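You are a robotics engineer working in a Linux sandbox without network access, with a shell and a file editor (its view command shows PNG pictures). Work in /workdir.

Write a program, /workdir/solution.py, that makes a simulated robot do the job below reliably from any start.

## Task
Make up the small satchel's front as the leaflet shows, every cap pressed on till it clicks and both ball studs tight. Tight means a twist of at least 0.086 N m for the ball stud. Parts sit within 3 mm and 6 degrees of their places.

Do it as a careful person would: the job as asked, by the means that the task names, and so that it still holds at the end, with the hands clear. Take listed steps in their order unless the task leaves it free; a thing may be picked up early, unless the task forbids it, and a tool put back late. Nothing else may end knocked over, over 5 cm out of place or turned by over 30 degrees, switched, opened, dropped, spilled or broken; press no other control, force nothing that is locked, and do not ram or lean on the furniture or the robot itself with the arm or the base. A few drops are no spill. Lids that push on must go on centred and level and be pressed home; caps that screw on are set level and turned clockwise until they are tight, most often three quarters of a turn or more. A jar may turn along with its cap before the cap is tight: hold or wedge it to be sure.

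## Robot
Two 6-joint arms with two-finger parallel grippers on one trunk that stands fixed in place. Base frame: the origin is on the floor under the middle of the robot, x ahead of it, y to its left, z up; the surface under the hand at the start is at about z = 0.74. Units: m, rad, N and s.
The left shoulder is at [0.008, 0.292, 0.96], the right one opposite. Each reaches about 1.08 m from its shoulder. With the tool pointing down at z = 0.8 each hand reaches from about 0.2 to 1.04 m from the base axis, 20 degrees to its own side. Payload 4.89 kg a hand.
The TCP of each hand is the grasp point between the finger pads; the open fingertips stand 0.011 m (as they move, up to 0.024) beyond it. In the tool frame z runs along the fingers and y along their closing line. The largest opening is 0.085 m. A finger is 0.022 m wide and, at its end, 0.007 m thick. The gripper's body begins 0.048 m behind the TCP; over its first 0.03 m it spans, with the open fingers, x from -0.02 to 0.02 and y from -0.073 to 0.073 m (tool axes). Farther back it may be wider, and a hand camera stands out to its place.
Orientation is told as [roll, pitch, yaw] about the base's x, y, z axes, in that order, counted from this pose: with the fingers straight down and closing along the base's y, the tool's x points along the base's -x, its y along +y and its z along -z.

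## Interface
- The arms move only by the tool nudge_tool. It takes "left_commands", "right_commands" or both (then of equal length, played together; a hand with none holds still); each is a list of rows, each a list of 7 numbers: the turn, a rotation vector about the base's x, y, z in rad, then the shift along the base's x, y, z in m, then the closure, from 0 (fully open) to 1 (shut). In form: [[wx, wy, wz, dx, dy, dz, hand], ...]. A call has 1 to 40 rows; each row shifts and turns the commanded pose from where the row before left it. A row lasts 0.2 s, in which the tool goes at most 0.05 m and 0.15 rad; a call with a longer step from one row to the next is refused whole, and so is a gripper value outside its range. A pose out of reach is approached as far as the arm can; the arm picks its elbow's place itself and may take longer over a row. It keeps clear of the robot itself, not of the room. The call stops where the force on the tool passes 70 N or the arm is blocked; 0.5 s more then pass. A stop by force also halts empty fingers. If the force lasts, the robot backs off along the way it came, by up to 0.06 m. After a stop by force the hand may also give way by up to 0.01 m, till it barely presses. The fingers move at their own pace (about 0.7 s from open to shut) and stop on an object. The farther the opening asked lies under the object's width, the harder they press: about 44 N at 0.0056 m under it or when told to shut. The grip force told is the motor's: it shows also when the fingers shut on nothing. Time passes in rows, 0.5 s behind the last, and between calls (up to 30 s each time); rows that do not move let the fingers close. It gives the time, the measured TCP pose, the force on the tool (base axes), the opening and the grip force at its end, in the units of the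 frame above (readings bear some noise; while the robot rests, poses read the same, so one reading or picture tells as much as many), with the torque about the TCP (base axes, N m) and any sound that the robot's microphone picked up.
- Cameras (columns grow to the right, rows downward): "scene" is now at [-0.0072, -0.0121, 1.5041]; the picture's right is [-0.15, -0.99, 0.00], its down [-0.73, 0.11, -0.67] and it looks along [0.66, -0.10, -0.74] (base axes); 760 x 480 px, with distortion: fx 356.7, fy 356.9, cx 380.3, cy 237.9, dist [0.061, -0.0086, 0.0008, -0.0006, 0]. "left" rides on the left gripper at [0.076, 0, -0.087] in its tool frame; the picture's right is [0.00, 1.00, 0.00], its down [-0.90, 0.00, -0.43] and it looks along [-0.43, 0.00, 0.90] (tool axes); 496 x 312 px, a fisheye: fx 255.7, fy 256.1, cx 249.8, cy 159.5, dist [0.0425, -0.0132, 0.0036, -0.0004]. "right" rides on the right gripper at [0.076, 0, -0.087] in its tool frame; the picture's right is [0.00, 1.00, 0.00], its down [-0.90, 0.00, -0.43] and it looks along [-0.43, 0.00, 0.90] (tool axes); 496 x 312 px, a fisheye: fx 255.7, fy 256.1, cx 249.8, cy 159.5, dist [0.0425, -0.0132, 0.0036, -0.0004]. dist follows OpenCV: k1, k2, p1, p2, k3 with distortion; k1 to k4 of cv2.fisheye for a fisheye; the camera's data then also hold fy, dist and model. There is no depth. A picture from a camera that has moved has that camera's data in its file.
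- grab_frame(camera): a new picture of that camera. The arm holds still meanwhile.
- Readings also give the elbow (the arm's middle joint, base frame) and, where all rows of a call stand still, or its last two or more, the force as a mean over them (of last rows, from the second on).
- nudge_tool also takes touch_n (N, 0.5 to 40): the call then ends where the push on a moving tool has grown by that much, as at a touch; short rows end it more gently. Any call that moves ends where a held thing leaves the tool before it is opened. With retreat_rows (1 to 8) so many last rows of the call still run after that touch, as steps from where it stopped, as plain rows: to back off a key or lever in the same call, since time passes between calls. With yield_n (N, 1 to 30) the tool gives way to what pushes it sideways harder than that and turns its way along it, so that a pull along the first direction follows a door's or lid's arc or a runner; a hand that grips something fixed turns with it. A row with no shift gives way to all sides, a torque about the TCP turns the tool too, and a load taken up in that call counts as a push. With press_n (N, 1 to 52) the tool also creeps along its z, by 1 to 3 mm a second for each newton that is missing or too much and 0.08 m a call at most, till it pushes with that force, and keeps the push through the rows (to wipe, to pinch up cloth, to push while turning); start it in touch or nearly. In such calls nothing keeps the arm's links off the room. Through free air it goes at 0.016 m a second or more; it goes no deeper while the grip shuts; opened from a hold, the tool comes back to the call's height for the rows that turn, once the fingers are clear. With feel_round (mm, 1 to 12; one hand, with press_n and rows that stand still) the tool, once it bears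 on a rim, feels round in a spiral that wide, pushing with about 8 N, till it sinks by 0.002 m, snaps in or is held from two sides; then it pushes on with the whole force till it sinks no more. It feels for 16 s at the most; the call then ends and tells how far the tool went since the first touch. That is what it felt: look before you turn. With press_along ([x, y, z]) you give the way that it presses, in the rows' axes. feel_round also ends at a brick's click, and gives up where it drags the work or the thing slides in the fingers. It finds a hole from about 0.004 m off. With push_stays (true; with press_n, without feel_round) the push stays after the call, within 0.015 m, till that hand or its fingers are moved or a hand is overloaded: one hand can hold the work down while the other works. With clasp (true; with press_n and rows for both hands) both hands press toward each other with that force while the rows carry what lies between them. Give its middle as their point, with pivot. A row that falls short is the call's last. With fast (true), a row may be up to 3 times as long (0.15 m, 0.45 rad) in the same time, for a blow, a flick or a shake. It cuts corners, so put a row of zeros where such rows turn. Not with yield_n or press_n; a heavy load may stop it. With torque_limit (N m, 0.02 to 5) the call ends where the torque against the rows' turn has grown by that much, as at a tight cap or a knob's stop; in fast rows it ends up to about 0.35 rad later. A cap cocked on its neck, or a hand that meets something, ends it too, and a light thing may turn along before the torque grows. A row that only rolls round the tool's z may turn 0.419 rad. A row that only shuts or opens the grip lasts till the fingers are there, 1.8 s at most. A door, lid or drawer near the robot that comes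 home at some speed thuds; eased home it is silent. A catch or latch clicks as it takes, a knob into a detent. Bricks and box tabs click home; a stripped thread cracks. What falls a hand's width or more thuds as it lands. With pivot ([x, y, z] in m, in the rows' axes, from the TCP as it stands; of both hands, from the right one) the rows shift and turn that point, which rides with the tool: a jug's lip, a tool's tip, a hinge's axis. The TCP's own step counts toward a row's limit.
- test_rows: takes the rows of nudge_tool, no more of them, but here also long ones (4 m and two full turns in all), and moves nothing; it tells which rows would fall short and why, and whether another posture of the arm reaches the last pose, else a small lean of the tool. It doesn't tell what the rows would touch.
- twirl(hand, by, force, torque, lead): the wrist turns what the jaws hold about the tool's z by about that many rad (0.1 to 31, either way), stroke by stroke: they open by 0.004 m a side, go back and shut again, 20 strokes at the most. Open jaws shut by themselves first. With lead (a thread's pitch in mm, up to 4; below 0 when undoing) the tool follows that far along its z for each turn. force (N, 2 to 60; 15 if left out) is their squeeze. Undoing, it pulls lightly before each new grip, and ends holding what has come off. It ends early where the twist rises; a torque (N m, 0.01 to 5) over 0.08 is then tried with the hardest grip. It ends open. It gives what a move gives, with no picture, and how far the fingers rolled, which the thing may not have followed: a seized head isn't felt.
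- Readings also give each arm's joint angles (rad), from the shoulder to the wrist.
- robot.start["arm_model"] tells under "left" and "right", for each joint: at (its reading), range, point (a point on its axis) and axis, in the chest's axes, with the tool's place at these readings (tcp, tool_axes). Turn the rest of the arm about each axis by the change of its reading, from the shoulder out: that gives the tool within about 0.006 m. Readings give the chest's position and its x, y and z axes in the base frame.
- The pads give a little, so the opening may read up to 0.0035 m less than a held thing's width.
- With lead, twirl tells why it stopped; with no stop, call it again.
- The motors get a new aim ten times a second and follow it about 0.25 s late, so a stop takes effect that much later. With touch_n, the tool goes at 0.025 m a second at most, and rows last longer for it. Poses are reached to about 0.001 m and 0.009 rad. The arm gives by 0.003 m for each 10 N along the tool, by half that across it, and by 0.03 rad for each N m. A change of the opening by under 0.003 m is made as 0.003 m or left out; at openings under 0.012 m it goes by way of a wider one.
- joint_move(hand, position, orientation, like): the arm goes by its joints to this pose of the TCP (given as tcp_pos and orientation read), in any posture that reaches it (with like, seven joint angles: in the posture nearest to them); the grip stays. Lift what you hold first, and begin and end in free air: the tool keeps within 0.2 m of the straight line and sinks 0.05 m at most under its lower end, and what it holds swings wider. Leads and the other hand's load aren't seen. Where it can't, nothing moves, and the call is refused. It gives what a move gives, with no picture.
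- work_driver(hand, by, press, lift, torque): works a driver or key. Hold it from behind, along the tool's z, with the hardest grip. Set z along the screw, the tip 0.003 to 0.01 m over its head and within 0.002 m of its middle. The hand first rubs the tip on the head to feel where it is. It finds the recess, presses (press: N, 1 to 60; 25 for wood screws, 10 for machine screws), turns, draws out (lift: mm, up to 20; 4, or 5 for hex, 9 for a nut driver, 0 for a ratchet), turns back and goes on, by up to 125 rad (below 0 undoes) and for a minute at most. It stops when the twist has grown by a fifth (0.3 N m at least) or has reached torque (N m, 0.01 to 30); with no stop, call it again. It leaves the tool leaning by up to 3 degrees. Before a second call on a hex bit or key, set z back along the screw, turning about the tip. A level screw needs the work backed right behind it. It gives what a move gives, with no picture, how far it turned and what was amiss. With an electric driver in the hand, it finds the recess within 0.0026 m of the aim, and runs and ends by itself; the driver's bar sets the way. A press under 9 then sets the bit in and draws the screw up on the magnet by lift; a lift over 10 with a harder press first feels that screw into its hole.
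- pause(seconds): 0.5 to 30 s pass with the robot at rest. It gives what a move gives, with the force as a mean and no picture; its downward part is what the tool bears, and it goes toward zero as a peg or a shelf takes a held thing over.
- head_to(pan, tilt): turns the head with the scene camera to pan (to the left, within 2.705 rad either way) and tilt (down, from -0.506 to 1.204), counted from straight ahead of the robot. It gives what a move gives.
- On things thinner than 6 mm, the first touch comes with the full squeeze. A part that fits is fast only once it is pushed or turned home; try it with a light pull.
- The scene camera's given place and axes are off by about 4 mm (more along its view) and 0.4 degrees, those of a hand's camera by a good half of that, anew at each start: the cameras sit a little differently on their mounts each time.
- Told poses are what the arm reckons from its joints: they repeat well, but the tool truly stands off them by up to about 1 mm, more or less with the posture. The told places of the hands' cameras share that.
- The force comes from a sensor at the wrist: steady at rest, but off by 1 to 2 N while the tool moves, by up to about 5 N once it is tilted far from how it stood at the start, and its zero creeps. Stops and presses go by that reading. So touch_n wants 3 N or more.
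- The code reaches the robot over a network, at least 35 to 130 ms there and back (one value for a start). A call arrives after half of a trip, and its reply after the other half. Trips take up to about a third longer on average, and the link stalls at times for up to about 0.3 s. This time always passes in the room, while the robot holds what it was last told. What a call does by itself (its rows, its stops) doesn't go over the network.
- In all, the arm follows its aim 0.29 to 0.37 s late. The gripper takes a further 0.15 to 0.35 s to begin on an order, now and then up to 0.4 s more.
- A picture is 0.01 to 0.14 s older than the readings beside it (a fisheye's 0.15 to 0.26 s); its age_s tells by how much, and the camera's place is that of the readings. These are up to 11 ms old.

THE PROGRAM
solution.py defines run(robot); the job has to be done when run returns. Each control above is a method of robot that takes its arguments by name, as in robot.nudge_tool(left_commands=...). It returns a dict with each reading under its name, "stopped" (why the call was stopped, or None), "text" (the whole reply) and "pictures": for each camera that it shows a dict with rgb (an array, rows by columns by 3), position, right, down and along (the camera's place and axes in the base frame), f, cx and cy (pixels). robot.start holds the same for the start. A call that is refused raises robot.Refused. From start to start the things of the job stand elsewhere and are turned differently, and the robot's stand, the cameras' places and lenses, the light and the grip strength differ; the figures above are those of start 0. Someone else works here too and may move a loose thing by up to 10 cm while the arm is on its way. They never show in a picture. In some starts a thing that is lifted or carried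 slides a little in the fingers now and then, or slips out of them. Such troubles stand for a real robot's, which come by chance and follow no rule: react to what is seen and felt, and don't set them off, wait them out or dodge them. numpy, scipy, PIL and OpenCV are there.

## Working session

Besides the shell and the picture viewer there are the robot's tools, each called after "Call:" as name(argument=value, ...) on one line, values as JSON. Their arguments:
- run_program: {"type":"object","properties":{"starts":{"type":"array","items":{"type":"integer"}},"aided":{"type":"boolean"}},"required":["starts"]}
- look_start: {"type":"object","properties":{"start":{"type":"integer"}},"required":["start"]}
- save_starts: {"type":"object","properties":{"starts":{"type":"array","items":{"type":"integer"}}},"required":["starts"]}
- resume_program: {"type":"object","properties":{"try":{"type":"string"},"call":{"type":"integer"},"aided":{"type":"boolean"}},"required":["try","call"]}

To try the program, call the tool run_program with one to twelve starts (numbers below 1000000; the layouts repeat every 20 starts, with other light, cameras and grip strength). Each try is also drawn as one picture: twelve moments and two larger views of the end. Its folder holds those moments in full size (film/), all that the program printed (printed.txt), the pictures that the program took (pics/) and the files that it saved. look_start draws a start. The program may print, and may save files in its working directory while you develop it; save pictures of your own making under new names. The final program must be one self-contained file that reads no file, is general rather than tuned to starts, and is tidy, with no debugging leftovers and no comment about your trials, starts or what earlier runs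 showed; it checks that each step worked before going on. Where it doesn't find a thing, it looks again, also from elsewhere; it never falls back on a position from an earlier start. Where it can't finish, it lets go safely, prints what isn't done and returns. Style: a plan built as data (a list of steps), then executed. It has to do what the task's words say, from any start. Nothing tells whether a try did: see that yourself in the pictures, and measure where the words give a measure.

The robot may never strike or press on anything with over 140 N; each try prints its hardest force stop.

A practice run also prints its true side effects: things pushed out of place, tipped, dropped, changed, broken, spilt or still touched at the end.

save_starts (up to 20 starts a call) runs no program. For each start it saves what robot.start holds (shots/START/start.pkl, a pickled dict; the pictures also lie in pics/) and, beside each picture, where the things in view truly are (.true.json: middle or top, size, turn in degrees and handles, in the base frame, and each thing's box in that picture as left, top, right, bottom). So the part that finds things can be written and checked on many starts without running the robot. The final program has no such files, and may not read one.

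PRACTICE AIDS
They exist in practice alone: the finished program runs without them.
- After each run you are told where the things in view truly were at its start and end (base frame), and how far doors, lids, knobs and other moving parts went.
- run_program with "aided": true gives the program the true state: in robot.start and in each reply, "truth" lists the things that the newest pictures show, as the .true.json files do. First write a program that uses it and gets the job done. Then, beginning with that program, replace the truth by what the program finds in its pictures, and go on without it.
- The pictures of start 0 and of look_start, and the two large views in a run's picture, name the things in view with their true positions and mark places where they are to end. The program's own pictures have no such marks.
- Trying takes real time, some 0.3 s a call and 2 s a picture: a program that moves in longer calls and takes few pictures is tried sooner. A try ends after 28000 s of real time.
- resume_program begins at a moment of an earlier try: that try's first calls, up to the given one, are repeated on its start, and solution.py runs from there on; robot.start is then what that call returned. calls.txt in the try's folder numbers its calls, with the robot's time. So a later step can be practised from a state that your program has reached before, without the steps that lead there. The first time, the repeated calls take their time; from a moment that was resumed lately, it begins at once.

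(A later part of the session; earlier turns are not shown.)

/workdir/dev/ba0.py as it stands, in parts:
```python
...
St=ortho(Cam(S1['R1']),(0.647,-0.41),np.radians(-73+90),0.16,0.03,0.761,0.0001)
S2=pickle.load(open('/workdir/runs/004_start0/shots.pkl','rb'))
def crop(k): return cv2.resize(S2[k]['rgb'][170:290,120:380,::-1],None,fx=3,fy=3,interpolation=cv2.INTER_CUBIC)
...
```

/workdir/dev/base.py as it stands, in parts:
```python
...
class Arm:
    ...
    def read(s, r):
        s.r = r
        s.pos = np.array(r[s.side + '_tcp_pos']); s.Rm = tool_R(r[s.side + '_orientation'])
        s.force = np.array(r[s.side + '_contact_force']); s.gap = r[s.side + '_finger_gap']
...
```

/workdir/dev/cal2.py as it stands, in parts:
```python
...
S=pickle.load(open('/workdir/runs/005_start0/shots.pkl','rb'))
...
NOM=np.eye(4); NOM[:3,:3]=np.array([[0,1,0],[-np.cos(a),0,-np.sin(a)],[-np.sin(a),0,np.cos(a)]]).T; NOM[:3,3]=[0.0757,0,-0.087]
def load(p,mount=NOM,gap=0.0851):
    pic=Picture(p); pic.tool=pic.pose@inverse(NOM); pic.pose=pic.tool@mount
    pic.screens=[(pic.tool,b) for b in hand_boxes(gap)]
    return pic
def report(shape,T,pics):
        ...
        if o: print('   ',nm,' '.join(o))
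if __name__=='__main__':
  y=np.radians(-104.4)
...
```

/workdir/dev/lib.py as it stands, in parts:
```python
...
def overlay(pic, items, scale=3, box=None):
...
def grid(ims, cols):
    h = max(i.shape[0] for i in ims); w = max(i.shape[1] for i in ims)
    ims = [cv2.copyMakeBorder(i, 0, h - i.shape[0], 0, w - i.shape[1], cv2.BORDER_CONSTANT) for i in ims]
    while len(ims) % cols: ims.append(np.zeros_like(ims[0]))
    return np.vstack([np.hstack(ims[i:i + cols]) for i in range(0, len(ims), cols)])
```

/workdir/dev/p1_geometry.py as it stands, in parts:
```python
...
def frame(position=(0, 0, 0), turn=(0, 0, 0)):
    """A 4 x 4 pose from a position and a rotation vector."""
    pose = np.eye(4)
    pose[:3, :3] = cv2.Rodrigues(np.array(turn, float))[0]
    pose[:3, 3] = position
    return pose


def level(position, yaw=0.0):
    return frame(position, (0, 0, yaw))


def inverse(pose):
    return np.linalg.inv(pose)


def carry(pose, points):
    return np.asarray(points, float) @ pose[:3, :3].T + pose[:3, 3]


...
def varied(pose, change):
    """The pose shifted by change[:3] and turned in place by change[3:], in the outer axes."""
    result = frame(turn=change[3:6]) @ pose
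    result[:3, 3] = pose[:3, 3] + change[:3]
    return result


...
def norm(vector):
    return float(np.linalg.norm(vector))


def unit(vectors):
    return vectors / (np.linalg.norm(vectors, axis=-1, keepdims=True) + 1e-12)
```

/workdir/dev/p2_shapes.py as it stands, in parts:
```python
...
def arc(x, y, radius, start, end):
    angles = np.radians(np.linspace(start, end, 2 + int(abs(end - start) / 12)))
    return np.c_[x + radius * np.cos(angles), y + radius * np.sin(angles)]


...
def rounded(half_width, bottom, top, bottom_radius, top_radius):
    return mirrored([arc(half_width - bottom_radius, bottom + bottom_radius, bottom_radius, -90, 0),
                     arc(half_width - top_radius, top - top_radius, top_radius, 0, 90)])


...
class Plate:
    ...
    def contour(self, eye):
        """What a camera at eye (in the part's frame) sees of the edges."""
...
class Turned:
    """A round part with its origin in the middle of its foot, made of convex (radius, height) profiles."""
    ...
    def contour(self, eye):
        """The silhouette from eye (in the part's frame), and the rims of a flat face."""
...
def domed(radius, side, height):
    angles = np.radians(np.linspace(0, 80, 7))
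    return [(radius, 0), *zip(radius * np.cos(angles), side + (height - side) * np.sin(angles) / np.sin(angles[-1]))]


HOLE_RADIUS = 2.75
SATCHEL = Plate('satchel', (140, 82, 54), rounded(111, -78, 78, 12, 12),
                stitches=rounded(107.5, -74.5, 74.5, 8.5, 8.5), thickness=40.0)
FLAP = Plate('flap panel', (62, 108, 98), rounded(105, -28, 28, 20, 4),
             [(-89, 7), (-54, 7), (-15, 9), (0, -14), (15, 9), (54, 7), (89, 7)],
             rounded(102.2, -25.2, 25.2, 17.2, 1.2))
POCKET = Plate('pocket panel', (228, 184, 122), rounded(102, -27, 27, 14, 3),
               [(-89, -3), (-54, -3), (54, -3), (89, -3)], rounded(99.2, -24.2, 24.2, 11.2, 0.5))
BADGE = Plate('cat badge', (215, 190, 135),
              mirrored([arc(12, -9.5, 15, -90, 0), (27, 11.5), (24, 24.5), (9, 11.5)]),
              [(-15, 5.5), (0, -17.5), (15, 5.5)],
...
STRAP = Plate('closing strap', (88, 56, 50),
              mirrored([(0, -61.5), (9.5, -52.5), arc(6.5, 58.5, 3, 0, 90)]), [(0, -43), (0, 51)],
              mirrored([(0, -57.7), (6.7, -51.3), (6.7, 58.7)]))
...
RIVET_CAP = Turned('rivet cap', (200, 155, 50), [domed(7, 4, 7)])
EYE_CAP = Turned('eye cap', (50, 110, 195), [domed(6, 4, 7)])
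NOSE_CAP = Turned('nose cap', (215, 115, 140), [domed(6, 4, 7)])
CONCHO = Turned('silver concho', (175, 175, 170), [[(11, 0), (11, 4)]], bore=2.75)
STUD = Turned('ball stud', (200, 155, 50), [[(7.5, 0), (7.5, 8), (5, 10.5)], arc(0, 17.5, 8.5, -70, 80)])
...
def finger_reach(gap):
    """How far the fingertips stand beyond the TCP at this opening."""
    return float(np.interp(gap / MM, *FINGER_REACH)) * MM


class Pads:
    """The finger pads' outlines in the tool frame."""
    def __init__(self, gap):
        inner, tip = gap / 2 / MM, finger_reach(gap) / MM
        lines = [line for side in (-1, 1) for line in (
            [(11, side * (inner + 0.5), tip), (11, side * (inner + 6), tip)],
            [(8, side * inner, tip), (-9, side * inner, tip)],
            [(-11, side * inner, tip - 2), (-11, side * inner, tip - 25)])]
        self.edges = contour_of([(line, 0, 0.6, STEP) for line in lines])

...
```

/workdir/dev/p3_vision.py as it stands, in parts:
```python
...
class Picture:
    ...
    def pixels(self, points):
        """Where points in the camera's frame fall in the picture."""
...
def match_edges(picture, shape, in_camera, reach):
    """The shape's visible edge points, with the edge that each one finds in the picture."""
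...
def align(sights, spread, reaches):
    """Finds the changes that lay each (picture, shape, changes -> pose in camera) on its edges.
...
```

View /workdir/pics/t.png

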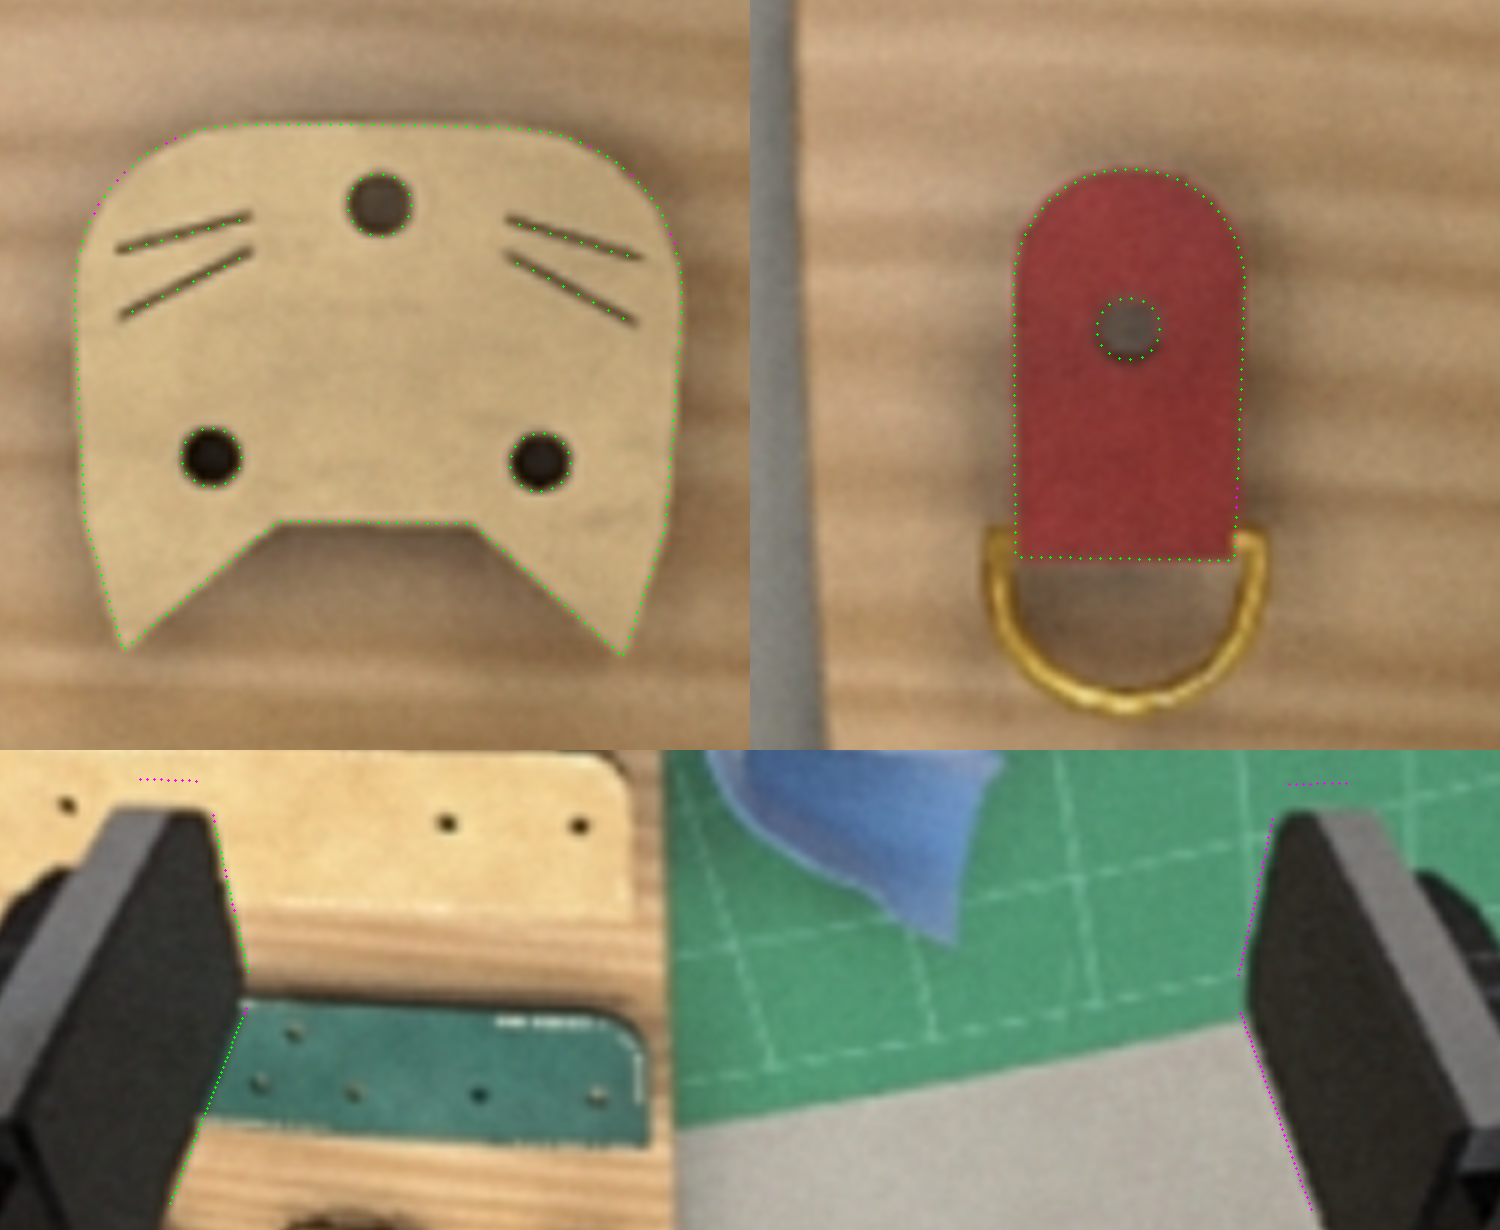

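```bash
cd /workdir && python3 - <<'EOF'
import re
s=open('dev/p2_shapes.py').read()
s=s.replace("HOLE_RADIUS = 2.75","HOLE_RADIUS = 2.5")
s=s.replace("""rounded(111, -78, 78, 12, 12),
                stitches=rounded(107.5, -74.5, 74.5, 8.5, 8.5), thickness=40.0)""","""rounded(111.15, -78.1, 78.1, 14, 14),
                stitches=rounded(107.4, -74.3, 74.3, 10.6, 10.6), thickness=42.0)""")
s=s.replace("rounded(105, -28, 28, 20, 4)","rounded(105.1, -28.1, 28.1, 19, 4.5)").replace("[(-89, 7), (-54, 7), (-15, 9), (0, -14), (15, 9), (54, 7), (89, 7)]","[(-89, 6), (-54, 6), (-15, 8), (0, -15), (15, 8), (54, 6), (89, 6)]").replace("rounded(102.2, -25.2, 25.2, 17.2, 1.2)","rounded(102.15, -25.05, 25.05, 16, 2.5)")
s=s.replace("rounded(102, -27, 27, 14, 3)","rounded(102.1, -27.1, 27.1, 13, 3.5)").replace("[(-89, -3), (-54, -3), (54, -3), (89, -3)], rounded(99.2, -24.2, 24.2, 11.2, 0.5)","[(-89, -4), (-54, -4), (54, -4), (89, -4)], rounded(99.15, -24.05, 24.05, 9.5, 1.5)")
s=s.replace("arc(12, -9.5, 15, -90, 0), (27, 11.5), (24, 24.5), (9, 11.5)","arc(11, -8.5, 16.1, -90, 0), (27.1, 11.5), (24, 24.7), (9, 11.6)")
s=s.replace("""        inner, tip = gap / 2 / MM, finger_reach(gap) / MM
        lines = [line for side in (-1, 1) for line in (
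            [(11, side * (inner + 0.5), tip), (11, side * (inner + 6), tip)],
            [(8, side * inner, tip), (-9, side * inner, tip)],
            [(-11, side * inner, tip - 2), (-11, side * inner, tip - 25)])]""","""        inner, tip = gap / 2 / MM + PADP[0], PADP[1]
        lines = [line for side in (-1, 1) for line in (
            [(PADP[2], side * (inner + 1), tip), (PADP[2], side * (inner + 6), tip)],
            [(6.5, side * inner, tip), (-8, side * inner, tip)],
            [(PADP[3], side * inner, tip - 2), (PADP[3], side * inner, tip - 25)])]""")
s+="PADP=[0,10,9.3,-10]\n"
open('dev/p2_shapes.py','w').write(s)
EOF
cat > dev/cal3.py <<'EOF'
__name__='__main__'
exec(open('/workdir/dev/cal2.py').read())
# pads
pics=[load(S[k],mount) for k in ['LS0','LS1','LS2','LS3','LS4','LS5','LF7','Lpark','LP0','LP2']]
for it in range(3):
    M=[match_edges(p,Pads(0.0851),inverse(mount),2.5) for p in pics]
    def res(q):
        PADP[:]=q; pts=Pads(0.0851).edges[0]
        return np.concatenate([np.sum((p.pixels(carry(inverse(mount),pts))-m[2])*m[1],1)*m[4] for p,m in zip(pics,M)])
    r=least_squares(res,list(PADP),loss='cauchy',f_scale=0.3); PADP[:]=r.x
    print('pads',r.x,np.median(abs(r.fun)))
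print(np.median(r.fun.reshape(len(pics),-1),0)[::4])
# right mount
ks=[f'RS{k}' for k in range(6)]; pr=[load(S[k]) for k in ks]
for usepads in (0,1):
    sights=[(p,SATCHEL,lambda x,p=p: inverse(p.tool@varied(NOM,x[:6]))@varied(sat,x[6:])) for p in pr]
    if usepads: sights+=[(p,Pads(0.0851),lambda x: inverse(varied(NOM,x[:6]))) for p in pr[:2]]
    x,d,sh=align(sights,np.array([3,3,3,6,6,6,5,5,3,0,0,30])*MM,(9,6,4,2.5,1.5,1.5)); print('R',x*1e3,np.array(sh))
mountR=varied(NOM,x[:6]); satR=varied(sat,x[6:])
pickle.dump((mountR,satR),open('/workdir/dev/mountR.pkl','wb'))
S4=pickle.load(open('/workdir/runs/004_start0/shots.pkl','rb'))
pl=[load(S[f'LS{k}'],mount) for k in range(6)]; pr=[load(S[k],mountR) for k in ks]
low=[load(S4[f'RL{k}'],mountR,0.0) for k in range(5)]
def post(h): return Turned('post',(0,0,0),[[(2,0),(2,h-1.5),(0.5,h)]])
items=[]
for x0,y0,h in [(-89,48.5,13),(-54,48.5,13),(-15,50.5,13),(0,27.5,13),(15,50.5,13),(54,48.5,13),(89,48.5,13),(-89,-45,9),(-54,-45,18),(54,-45,18),(89,-45,9)]:
    o=[]
    for T,pp in ((sat,pl),(satR,pr)):
        f=fit(post(h),T@frame((x0*MM,y0*MM,0)),pp,[2,2,0,0,0,0],(2.5,2,1.5,1.5)); o.append((inverse(T)@f.pose)[:2,3]*1e3); o.append(round(f.share,2))
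    items.append((post(h),f.pose))
    print(x0,y0,*o)
ims=[overlay(low[0],items,6,(130,70,248,180)),overlay(low[1],items,6,(130,70,215,180))]
# small parts
pb=[load(S[f'RB{k}'],mountR) for k in range(6)]
items=[]
for sh,p in [(RIVET_CAP,(0.574,-0.483,0.755)),(RIVET_CAP,(0.587,-0.526,0.755)),(RIVET_CAP,(0.617,-0.47,0.755)),(EYE_CAP,(0.66,-0.456,0.755)),(EYE_CAP,(0.673,-0.499,0.755)),(NOSE_CAP,(0.686,-0.542,0.755)),(CONCHO,(0.703,-0.443,0.755)),(CONCHO,(0.716,-0.486,0.755)),(STUD,(0.759,-0.472,0.755))]:
    f=fit(sh,level(np.array(p)+[.001,0,0]),pb,[2,2,2,0,0,0],(3,2,1.5,1.5)); print(sh.name,f.pose[:3,3]*1e3,round(f.share,2)); items.append((sh,f.pose))
for p in((0.632,-0.363,.761),(0.647,-0.41,.761)):
    f=fit(STRAP,level(p,np.radians(-73)),pb,[2,2,2,0,0,30]); print(f.pose[:3,3]*1e3,f.share); report(STRAP,f.pose,pb)
ims+=[overlay(low[2],items,6,(130,90,195,170)),overlay(low[3],items,6,(130,90,195,160)),overlay(pb[0],items,6,(130,90,190,130)),overlay(pb[2],items,6,(130,90,230,130))]
cv2.imwrite('/workdir/pics/t.png',grid(ims,2))
EOF
python3 dev/cal3.py
```

```text
[ 1.37  1.61  0.85  0.46 -5.59 -2.61] [0.05 0.05 0.06 0.25 0.23 0.37]
[[-0.37 -0.58  1.48  0.71]
 [ 0.65 -0.37 -0.36 -0.51]
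 [ 0.52  0.13 -0.33 -0.17]
 [ 0.03 -0.05 -0.52 -1.59]
 [-0.28 -0.06 -0.22 -3.96]]
satchel holes 
    edge far 0:+0.07(250) 45:+0.01(25) 90:+0.11(503) 135:-0.07(25) 180:+0.03(231) 225:-0.05(5) 270:+0.00(239) 315:+0.04(4)
    stitch 0:-0.05(386) 45:-0.18(30) 90:-0.03(764) 135:-0.15(28) 180:-0.02(346) 225:-0.03(5) 270:-0.00(402) 315:-0.15(7)
flap panel holes  [-89.     5.95] r2.49 [-53.95   5.99] r2.61 [-14.93   7.98] r2.68 [  0.07 -15.05] r2.66 [15.1   7.95] r2.70 [54.1   5.99] r2.61 [89.07  5.97] r2.47
    edge far 0:+0.04(98) 45:-0.10(14) 90:-0.00(605) 135:+0.07(7) 180:-0.02(84) 225:+0.00(40) 270:-0.05(421) 315:-0.04(23)
    stitch 0:-0.05(156) 45:-0.05(7) 90:-0.04(1274) 135:-0.08(8) 180:-0.00(157) 225:+0.06(68) 270:+0.00(944) 315:-0.05(33)
pocket panel holes  [-88.9   -4.08] r2.32 [-53.89  -4.09] r2.30 [54.14 -4.12] r2.36 [89.1  -4.01] r2.29
    edge far 0:+0.10(61) 90:-0.05(89) 180:+0.19(49) 225:+0.06(10) 270:+0.14(177) 315:-0.04(19)
    edge near 90:+0.15(219)
    foot 90:+0.52(181)
    stitch 0:+0.24(55) 90:-0.07(214) 270:+0.19(165) 315:+0.68(9)
cat badge holes  [-15.03   5.52] r2.39 [  0.05 -17.54] r2.44 [15.06  5.55] r2.39
    edge far 0:+0.07(154) 45:+0.01(189) 90:+0.04(171) 135:+0.01(195) 180:+0.05(174) 225:-0.04(30) 315:-0.07(28)
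    edge near 225:-0.06(23) 270:+0.11(120) 315:+0.00(31)
    foot 225:+0.23(23) 270:+0.35(120) 315:+0.31(28)
    mark 45:-0.14(70) 315:+0.15(69)
ring tab holes  [0.16 0.26] r2.57
    edge far 0:+0.02(140) 90:+0.10(110) 180:+0.10(28) 225:+0.24(4) 315:+0.10(26)
    edge near 180:+0.06(57) 225:+0.15(34) 315:+0.07(4)
    foot 180:-0.07(36) 225:+0.05(33) 315:+0.09(5)
LS0 ['-0.01', '0.58', '0.52', '-0.00', '-0.01', '-0.01'] 140
LS1 ['0.12', '0.52', '0.55', '0.08', '0.00', '0.09'] 140
LS2 ['0.18', '0.54', '0.53', '-0.09', '-0.06', '0.09'] 140
LS4 ['-0.00', '0.61', '0.59', '-0.02', '0.05', '0.07'] 140
LF7 ['0.13', '0.50', '0.57', '-0.01', '0.04', '0.05'] 140
Lpark ['0.20', '0.50', '0.58', '-0.02', '0.08', '0.10'] 140
pads [  4.55  20.62   1.82 -19.64] 0.07836762625548217
pads [  4.62  20.89   1.62 -19.77] 0.07767681391115944
pads [  4.61  20.85   1.64 -19.74] 0.07797247395190965
[-0.12 -0.24 -0.01  0.03  0.66 -0.06 -0.09  0.06  0.63 -0.01  0.09 -0.02 -0.09 -0.06  0.07 -0.06 -0.01  0.   -0.04 -0.21  0.02 -1.02 -0.13 -0.01  0.13 -0.01 -0.2   0.02  0.    0.01  0.03  0.05  0.
 -0.03 -0.12]
R [-2.11  1.74  1.69 -2.22  0.64  0.06  1.2   0.74  1.24  0.    0.    2.28] [0.82 0.8  0.81 0.84 0.83 0.83]
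R [-2.11  1.82  1.85 -2.08  0.65  1.42  1.2   0.76  1.07 -0.    0.    0.94] [0.82 0.8  0.81 0.84 0.83 0.83 0.8  0.8 ]
-89 48.5 [-89.36  48.24] 0.51 [-89.35  48.28] 0.55
-54 48.5 [-54.21  48.19] 0.59 [-54.02  48.24] 0.62
-15 50.5 [-15.    50.22] 0.56 [-14.74  50.04] 0.56
0 27.5 [ 0.24 27.19] 0.49 [ 0.55 27.01] 0.47
15 50.5 [15.27 50.13] 0.52 [15.34 50.32] 0.53
54 48.5 [54.39 48.13] 0.51 [54.52 48.32] 0.49
89 48.5 [89.45 48.24] 0.5 [89.39 48.34] 0.46
-89 -45 [-89.33 -44.25] 0.42 [-89.27 -44.17] 0.43
-54 -45 [-54.06 -43.93] 0.56 [-53.85 -43.82] 0.56
54 -45 [ 54.3  -44.08] 0.54 [ 54.11 -44.08] 0.61
89 -45 [ 89.55 -44.03] 0.37 [ 89.45 -43.99] 0.39
rivet cap [ 574.82 -482.73  755.35] 0.34
rivet cap [ 588.01 -526.16  754.42] 0.5
rivet cap [ 617.78 -469.22  755.41] 0.72
eye cap [ 660.85 -455.63  756.35] 0.89
eye cap [ 674.39 -498.63  755.96] 0.86
nose cap [ 688.14 -542.01  754.88] 0.66
silver concho [ 703.96 -442.1   755.37] 0.71
silver concho [ 717.5  -485.13  755.22] 0.66
ball stud [ 760.23 -471.46  756.26] 0.64
[ 632.99 -362.37  761.39] 0.5655097802703217
closing strap holes  [ -0.04 -42.7 ] r2.77 [-0.56 50.66] r1.99
    edge far 45:-0.45(4) 90:+0.36(40) 135:-0.27(5) 180:+0.08(251) 225:+0.41(9)
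    edge near 0:+0.10(290)
    foot 0:+0.51(264)
    stitch 0:-0.22(464) 90:-0.07(64) 180:-0.15(399) 225:+0.21(10) 315:+0.12(11)
[ 647.62 -409.28  761.27] 0.7483588688874762
closing strap holes  [ -0.07 -42.49] r2.83 [-0.19 50.32] r2.46
    edge far 45:-0.31(6) 90:+0.38(41) 135:-0.28(5) 180:-0.05(374) 225:+0.21(27) 315:+0.24(11)
    edge near 0:+0.07(111)
    foot 0:+0.52(80)
    stitch 0:-0.16(712) 90:+0.08(65) 180:-0.13(628) 225:+0.12(30) 315:-0.04(33)
```

View /workdir/pics/t.png

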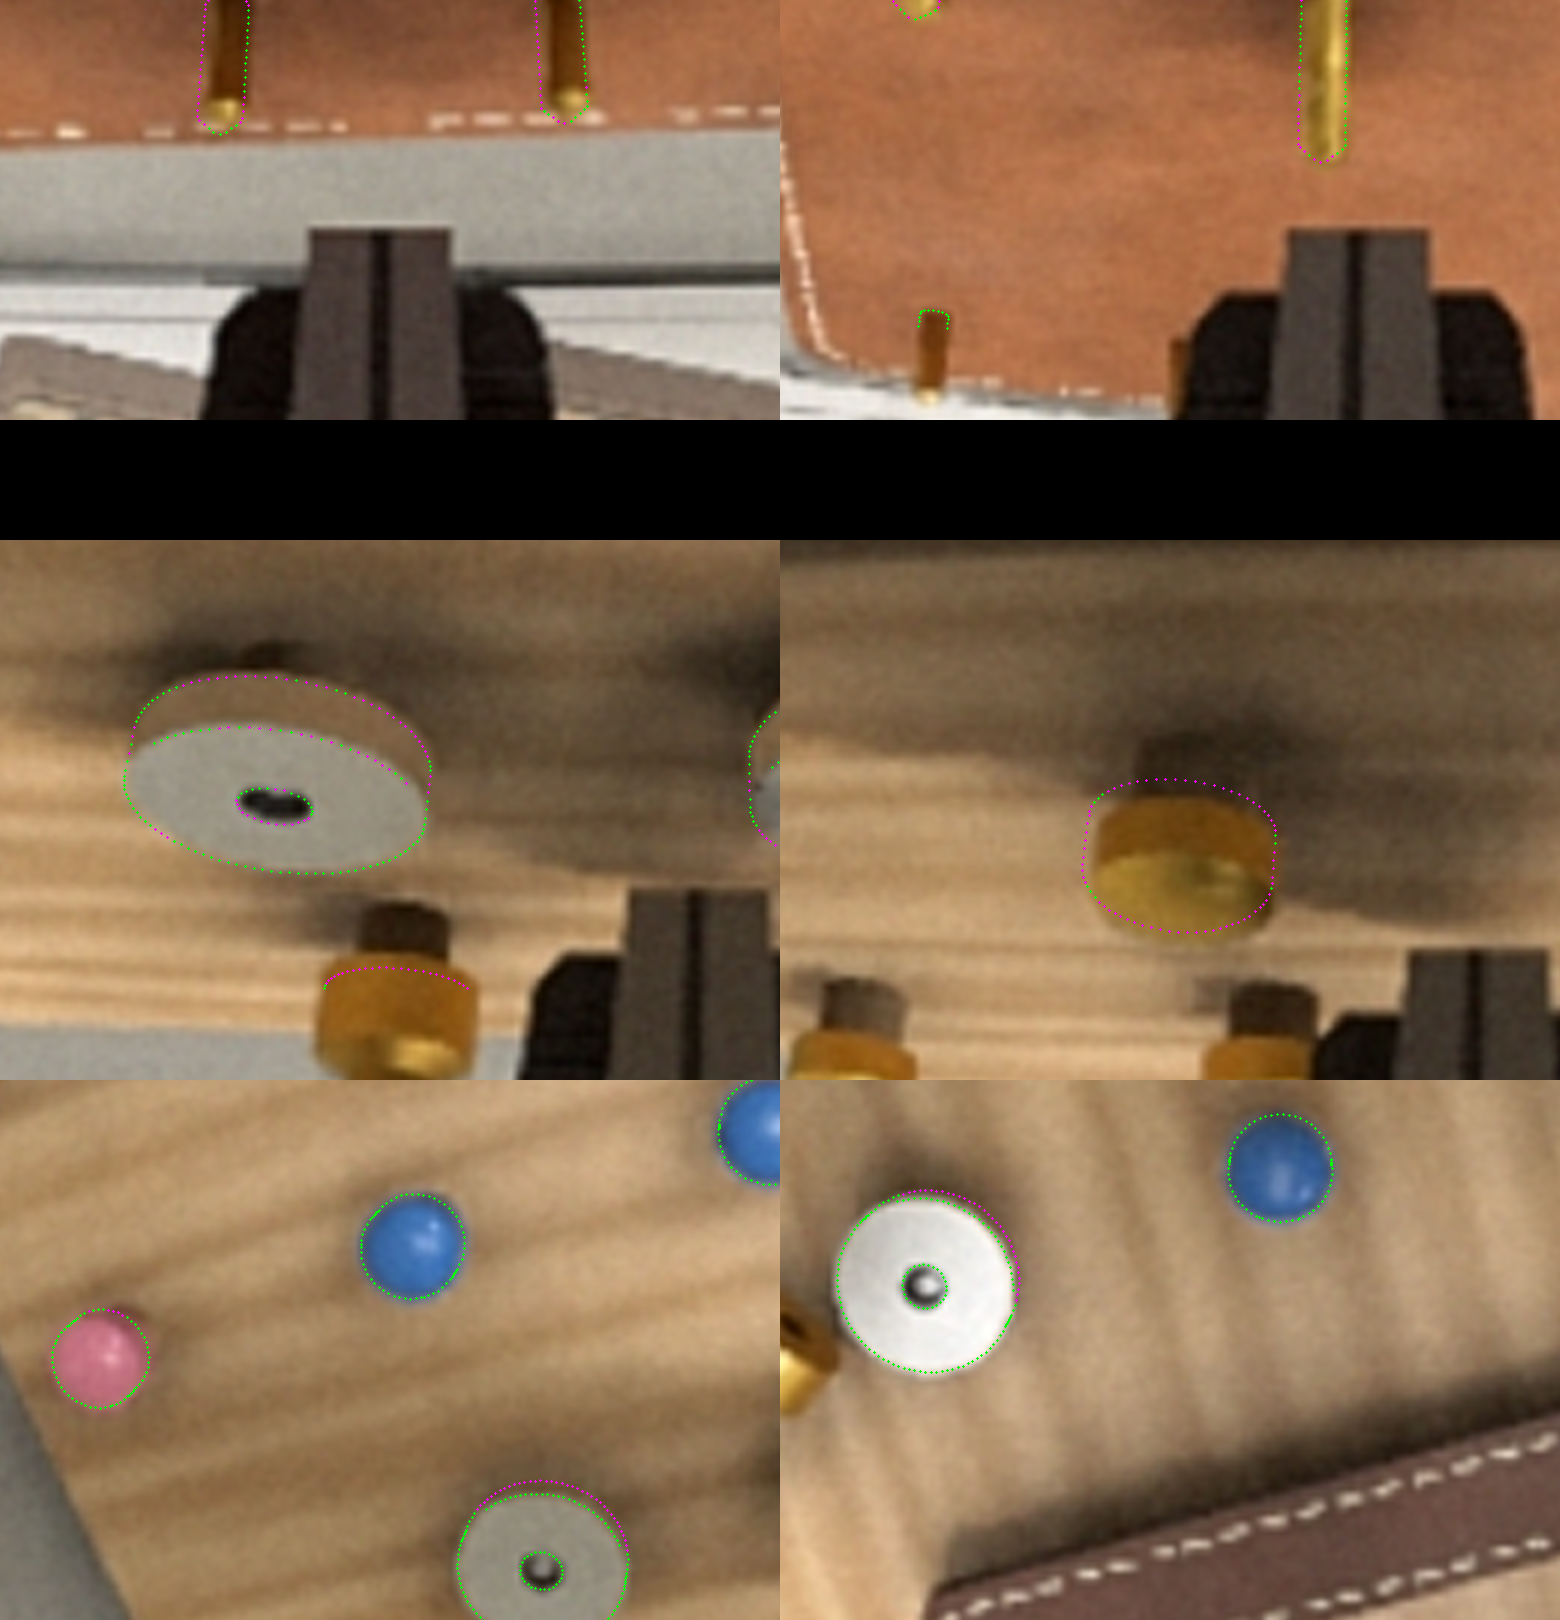

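```bash
cd /workdir && cat > dev/cal4.py <<'EOF'
__name__='x'
exec(open('/workdir/dev/cal2.py').read())
from scipy.optimize import minimize
mount,sat=pickle.load(open('/workdir/dev/mountL.pkl','rb')); mountR,satR=pickle.load(open('/workdir/dev/mountR.pkl','rb'))
pics=[load(S[k],mount) for k in ['LS0','LS1','LS2','LS3','LS4','LS5','LF7','Lpark','LP0','LP2']]
for it in range(3):
    M=[match_edges(p,Pads(0.0851),inverse(mount),2.5) for p in pics]
    def res(q):
        PADP[:]=[q[0],10,q[1],q[2]]; pts=Pads(0.0851).edges[0]
        return np.concatenate([np.sum((p.pixels(carry(inverse(mount),pts))-m[2])*m[1],1)*m[4] for p,m in zip(pics,M)])
    r=least_squares(res,[PADP[0],PADP[2],PADP[3]],loss='cauchy',f_scale=0.3); res(r.x)
print('pads',PADP,np.median(abs(r.fun)))
S4=pickle.load(open('/workdir/runs/004_start0/shots.pkl','rb'))
low=[load(S4[f'RL{k}'],mountR,0.0) for k in range(5)]
for p in low: p.screens=p.screens[:1]+[(p.tool,np.array([(-.012,-.015,-.05),(.012,.015,.0245)]))]
pb=[load(S[f'RB{k}'],mountR) for k in range(6)]
def shapefit(make,q0,T,pics,each=False):
    q=np.array(q0,float); Ts=[T]*len(pics)
    for it in range(5):
        sh=make(q)
        if each: Ts=[fit(sh,t,[p],[1.5,1.5,0.3,0,0,0],(4,3,2,1.5)).pose for t,p in zip(Ts,pics)]
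        else: Ts=[fit(sh,Ts[0],pics,[2,2,each*1.0+0.01,0,0,0],(4,3,2,1.5)).pose]*len(pics)
        M=[match_edges(p,sh,inverse(p.pose)@t,2) for p,t in zip(pics,Ts)]
        def res(qq):
            s2=make(qq); out=[]
            for p,t,m in zip(pics,Ts,M):
                if not len(m[0]): continue
                C=inverse(p.pose)@t; P,D,K=s2.contour(inverse(C)[:3,3]); px=p.pixels(carry(C,P)); tg=unit(p.pixels(carry(C,P+1e-4*D))-px)
                j=np.argmin(np.linalg.norm(px[None]-m[2][:,None],axis=2),1); n=tg[j][:,::-1]*(1,-1); n*=np.sign(np.sum(n*m[1],1))[:,None]
                out.append(np.sum((px[j]-m[2])*n,1)*m[4])
            return np.concatenate(out+[0.3*(qq-q0)])
        r=least_squares(res,q,loss='cauchy',f_scale=0.4,diff_step=0.01,max_nfev=6); q=r.x
    return q,Ts,np.median(abs(r.fun))
ims=[]
cap=lambda q: Turned('',0,[domed(*q)])
for nm,p,q0,lv in [('rivet',(0.6178,-0.4692),(7,4,7),[3]),('rivet',(0.5748,-0.4827),(7,4,7),[3]),('rivet',(0.588,-0.526),(7,4,7),[3]),('eye',(0.661,-0.4556),(6,4,7),[3,4]),('nose',(0.688,-0.542),(6,4,7),[3])]:
    pp=pb+[low[i] for i in lv]
    q,Ts,e=shapefit(cap,q0,level((*p,0.7554)),pp); print(nm,q,Ts[0][:3,3]*1e3,e,[round(fit(cap(q),Ts[0],[v],[0]*6,(1.5,)).share,2) for v in pp])
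    ims+=[overlay(pp[0],[(cap(q),Ts[0])],7,(44,44)),overlay(pp[6],[(cap(q),Ts[0])],7,(44,44))]
stud=lambda q: Turned('',0,[[(q[0],0),(q[0],q[1]),(5,q[1]+q[2])],arc(0,q[3],q[4],-70,80)])
pp=pb+[low[2],low[4]]
q,Ts,e=shapefit(stud,(7.5,8,2.5,17.5,8.5),level((0.7602,-0.4715,0.7554)),pp); print('stud',q,Ts[0][:3,3]*1e3,e)
ims+=[overlay(pp[i],[(stud(q),Ts[0])],7,(44,44)) for i in (0,2,4,5,7)]
post=lambda q: Turned('',0,[[(q[0],0),(q[0],q[1]-1.5),(0.5,q[1])]])
pl=[load(S[f'LS{k}'],mount) for k in range(6)]
for x0,y0,h in [(-89,48,12),(54,48,12),(0,27,12),(89,48,12),(-89,-44,8),(89,-44,8),(-54,-44,18),(54,-44,18)]:
    q,Ts,e=shapefit(post,(1.8,h),sat@frame((x0*MM,y0*MM,0)),pl); print('post',q,(inverse(sat)@Ts[0])[:3,3]*1e3,e)
cv2.imwrite('/workdir/pics/t.png',grid(ims,5))
EOF
time python3 dev/cal4.py
```

```text
pads [np.float64(-0.1335628267140693), 10, np.float64(9.306610655399327), np.float64(-10.08149967453513)] 0.28361798775900326
rivet [6.89 4.12 6.83] [ 617.79 -469.23  755.4 ] 0.1548652308702356 [0.75, 0.76, 0.6, 0.77, 0.76, 0.74, 0.79]
rivet [6.89 4.6  6.  ] [ 574.96 -482.77  755.4 ] 0.1391072884075791 [0.0, 0.0, 0.64, 0.0, 0.73, 0.68, 0.78]
rivet [6.79 4.72 6.02] [ 588.41 -525.55  755.4 ] 0.14354579900433834 [0.53, 0.0, 0.45, 0.55, 0.73, 0.63, 0.79]
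eye [6.1  4.42 7.24] [ 660.92 -455.65  755.4 ] 0.12979216895248513 [0.9, 0.89, 0.86, 0.93, 0.94, 0.95, 0.71, 0.89]
nose [5.98 4.07 7.52] [ 687.98 -541.64  755.4 ] 0.12089808097388066 [0.76, 0.72, 0.0, 0.74, 0.8, 0.85, 0.87]
stud [ 7.88  7.14  2.32 18.5   8.23] [ 760.65 -471.6   755.39] 0.1941544711601948
post [ 1.82 13.19] [-89.28  48.18   0.  ] 0.1767714204997891
post [ 1.58 13.86] [53.99 48.    0.  ] 0.23568486789878346
post [ 1.69 12.87] [ 0.01 27.03 -0.  ] 0.2820320082923651
post [ 1.76 13.1 ] [89.38 48.23  0.  ] 0.17853654568682928
post [1.78 8.98] [-89.25 -44.18   0.  ] 0.21163500612458935
post [1.58 9.72] [ 89.22 -44.21   0.  ] 0.21453617618341211
post [ 1.88 17.29] [-54.2  -43.92   0.  ] 0.18984168223799866
post [ 1.88 17.28] [ 54.35 -44.1    0.  ] 0.1927806324376534
real	0m22.864s
user	0m22.556s
sys	0m0.844s
```

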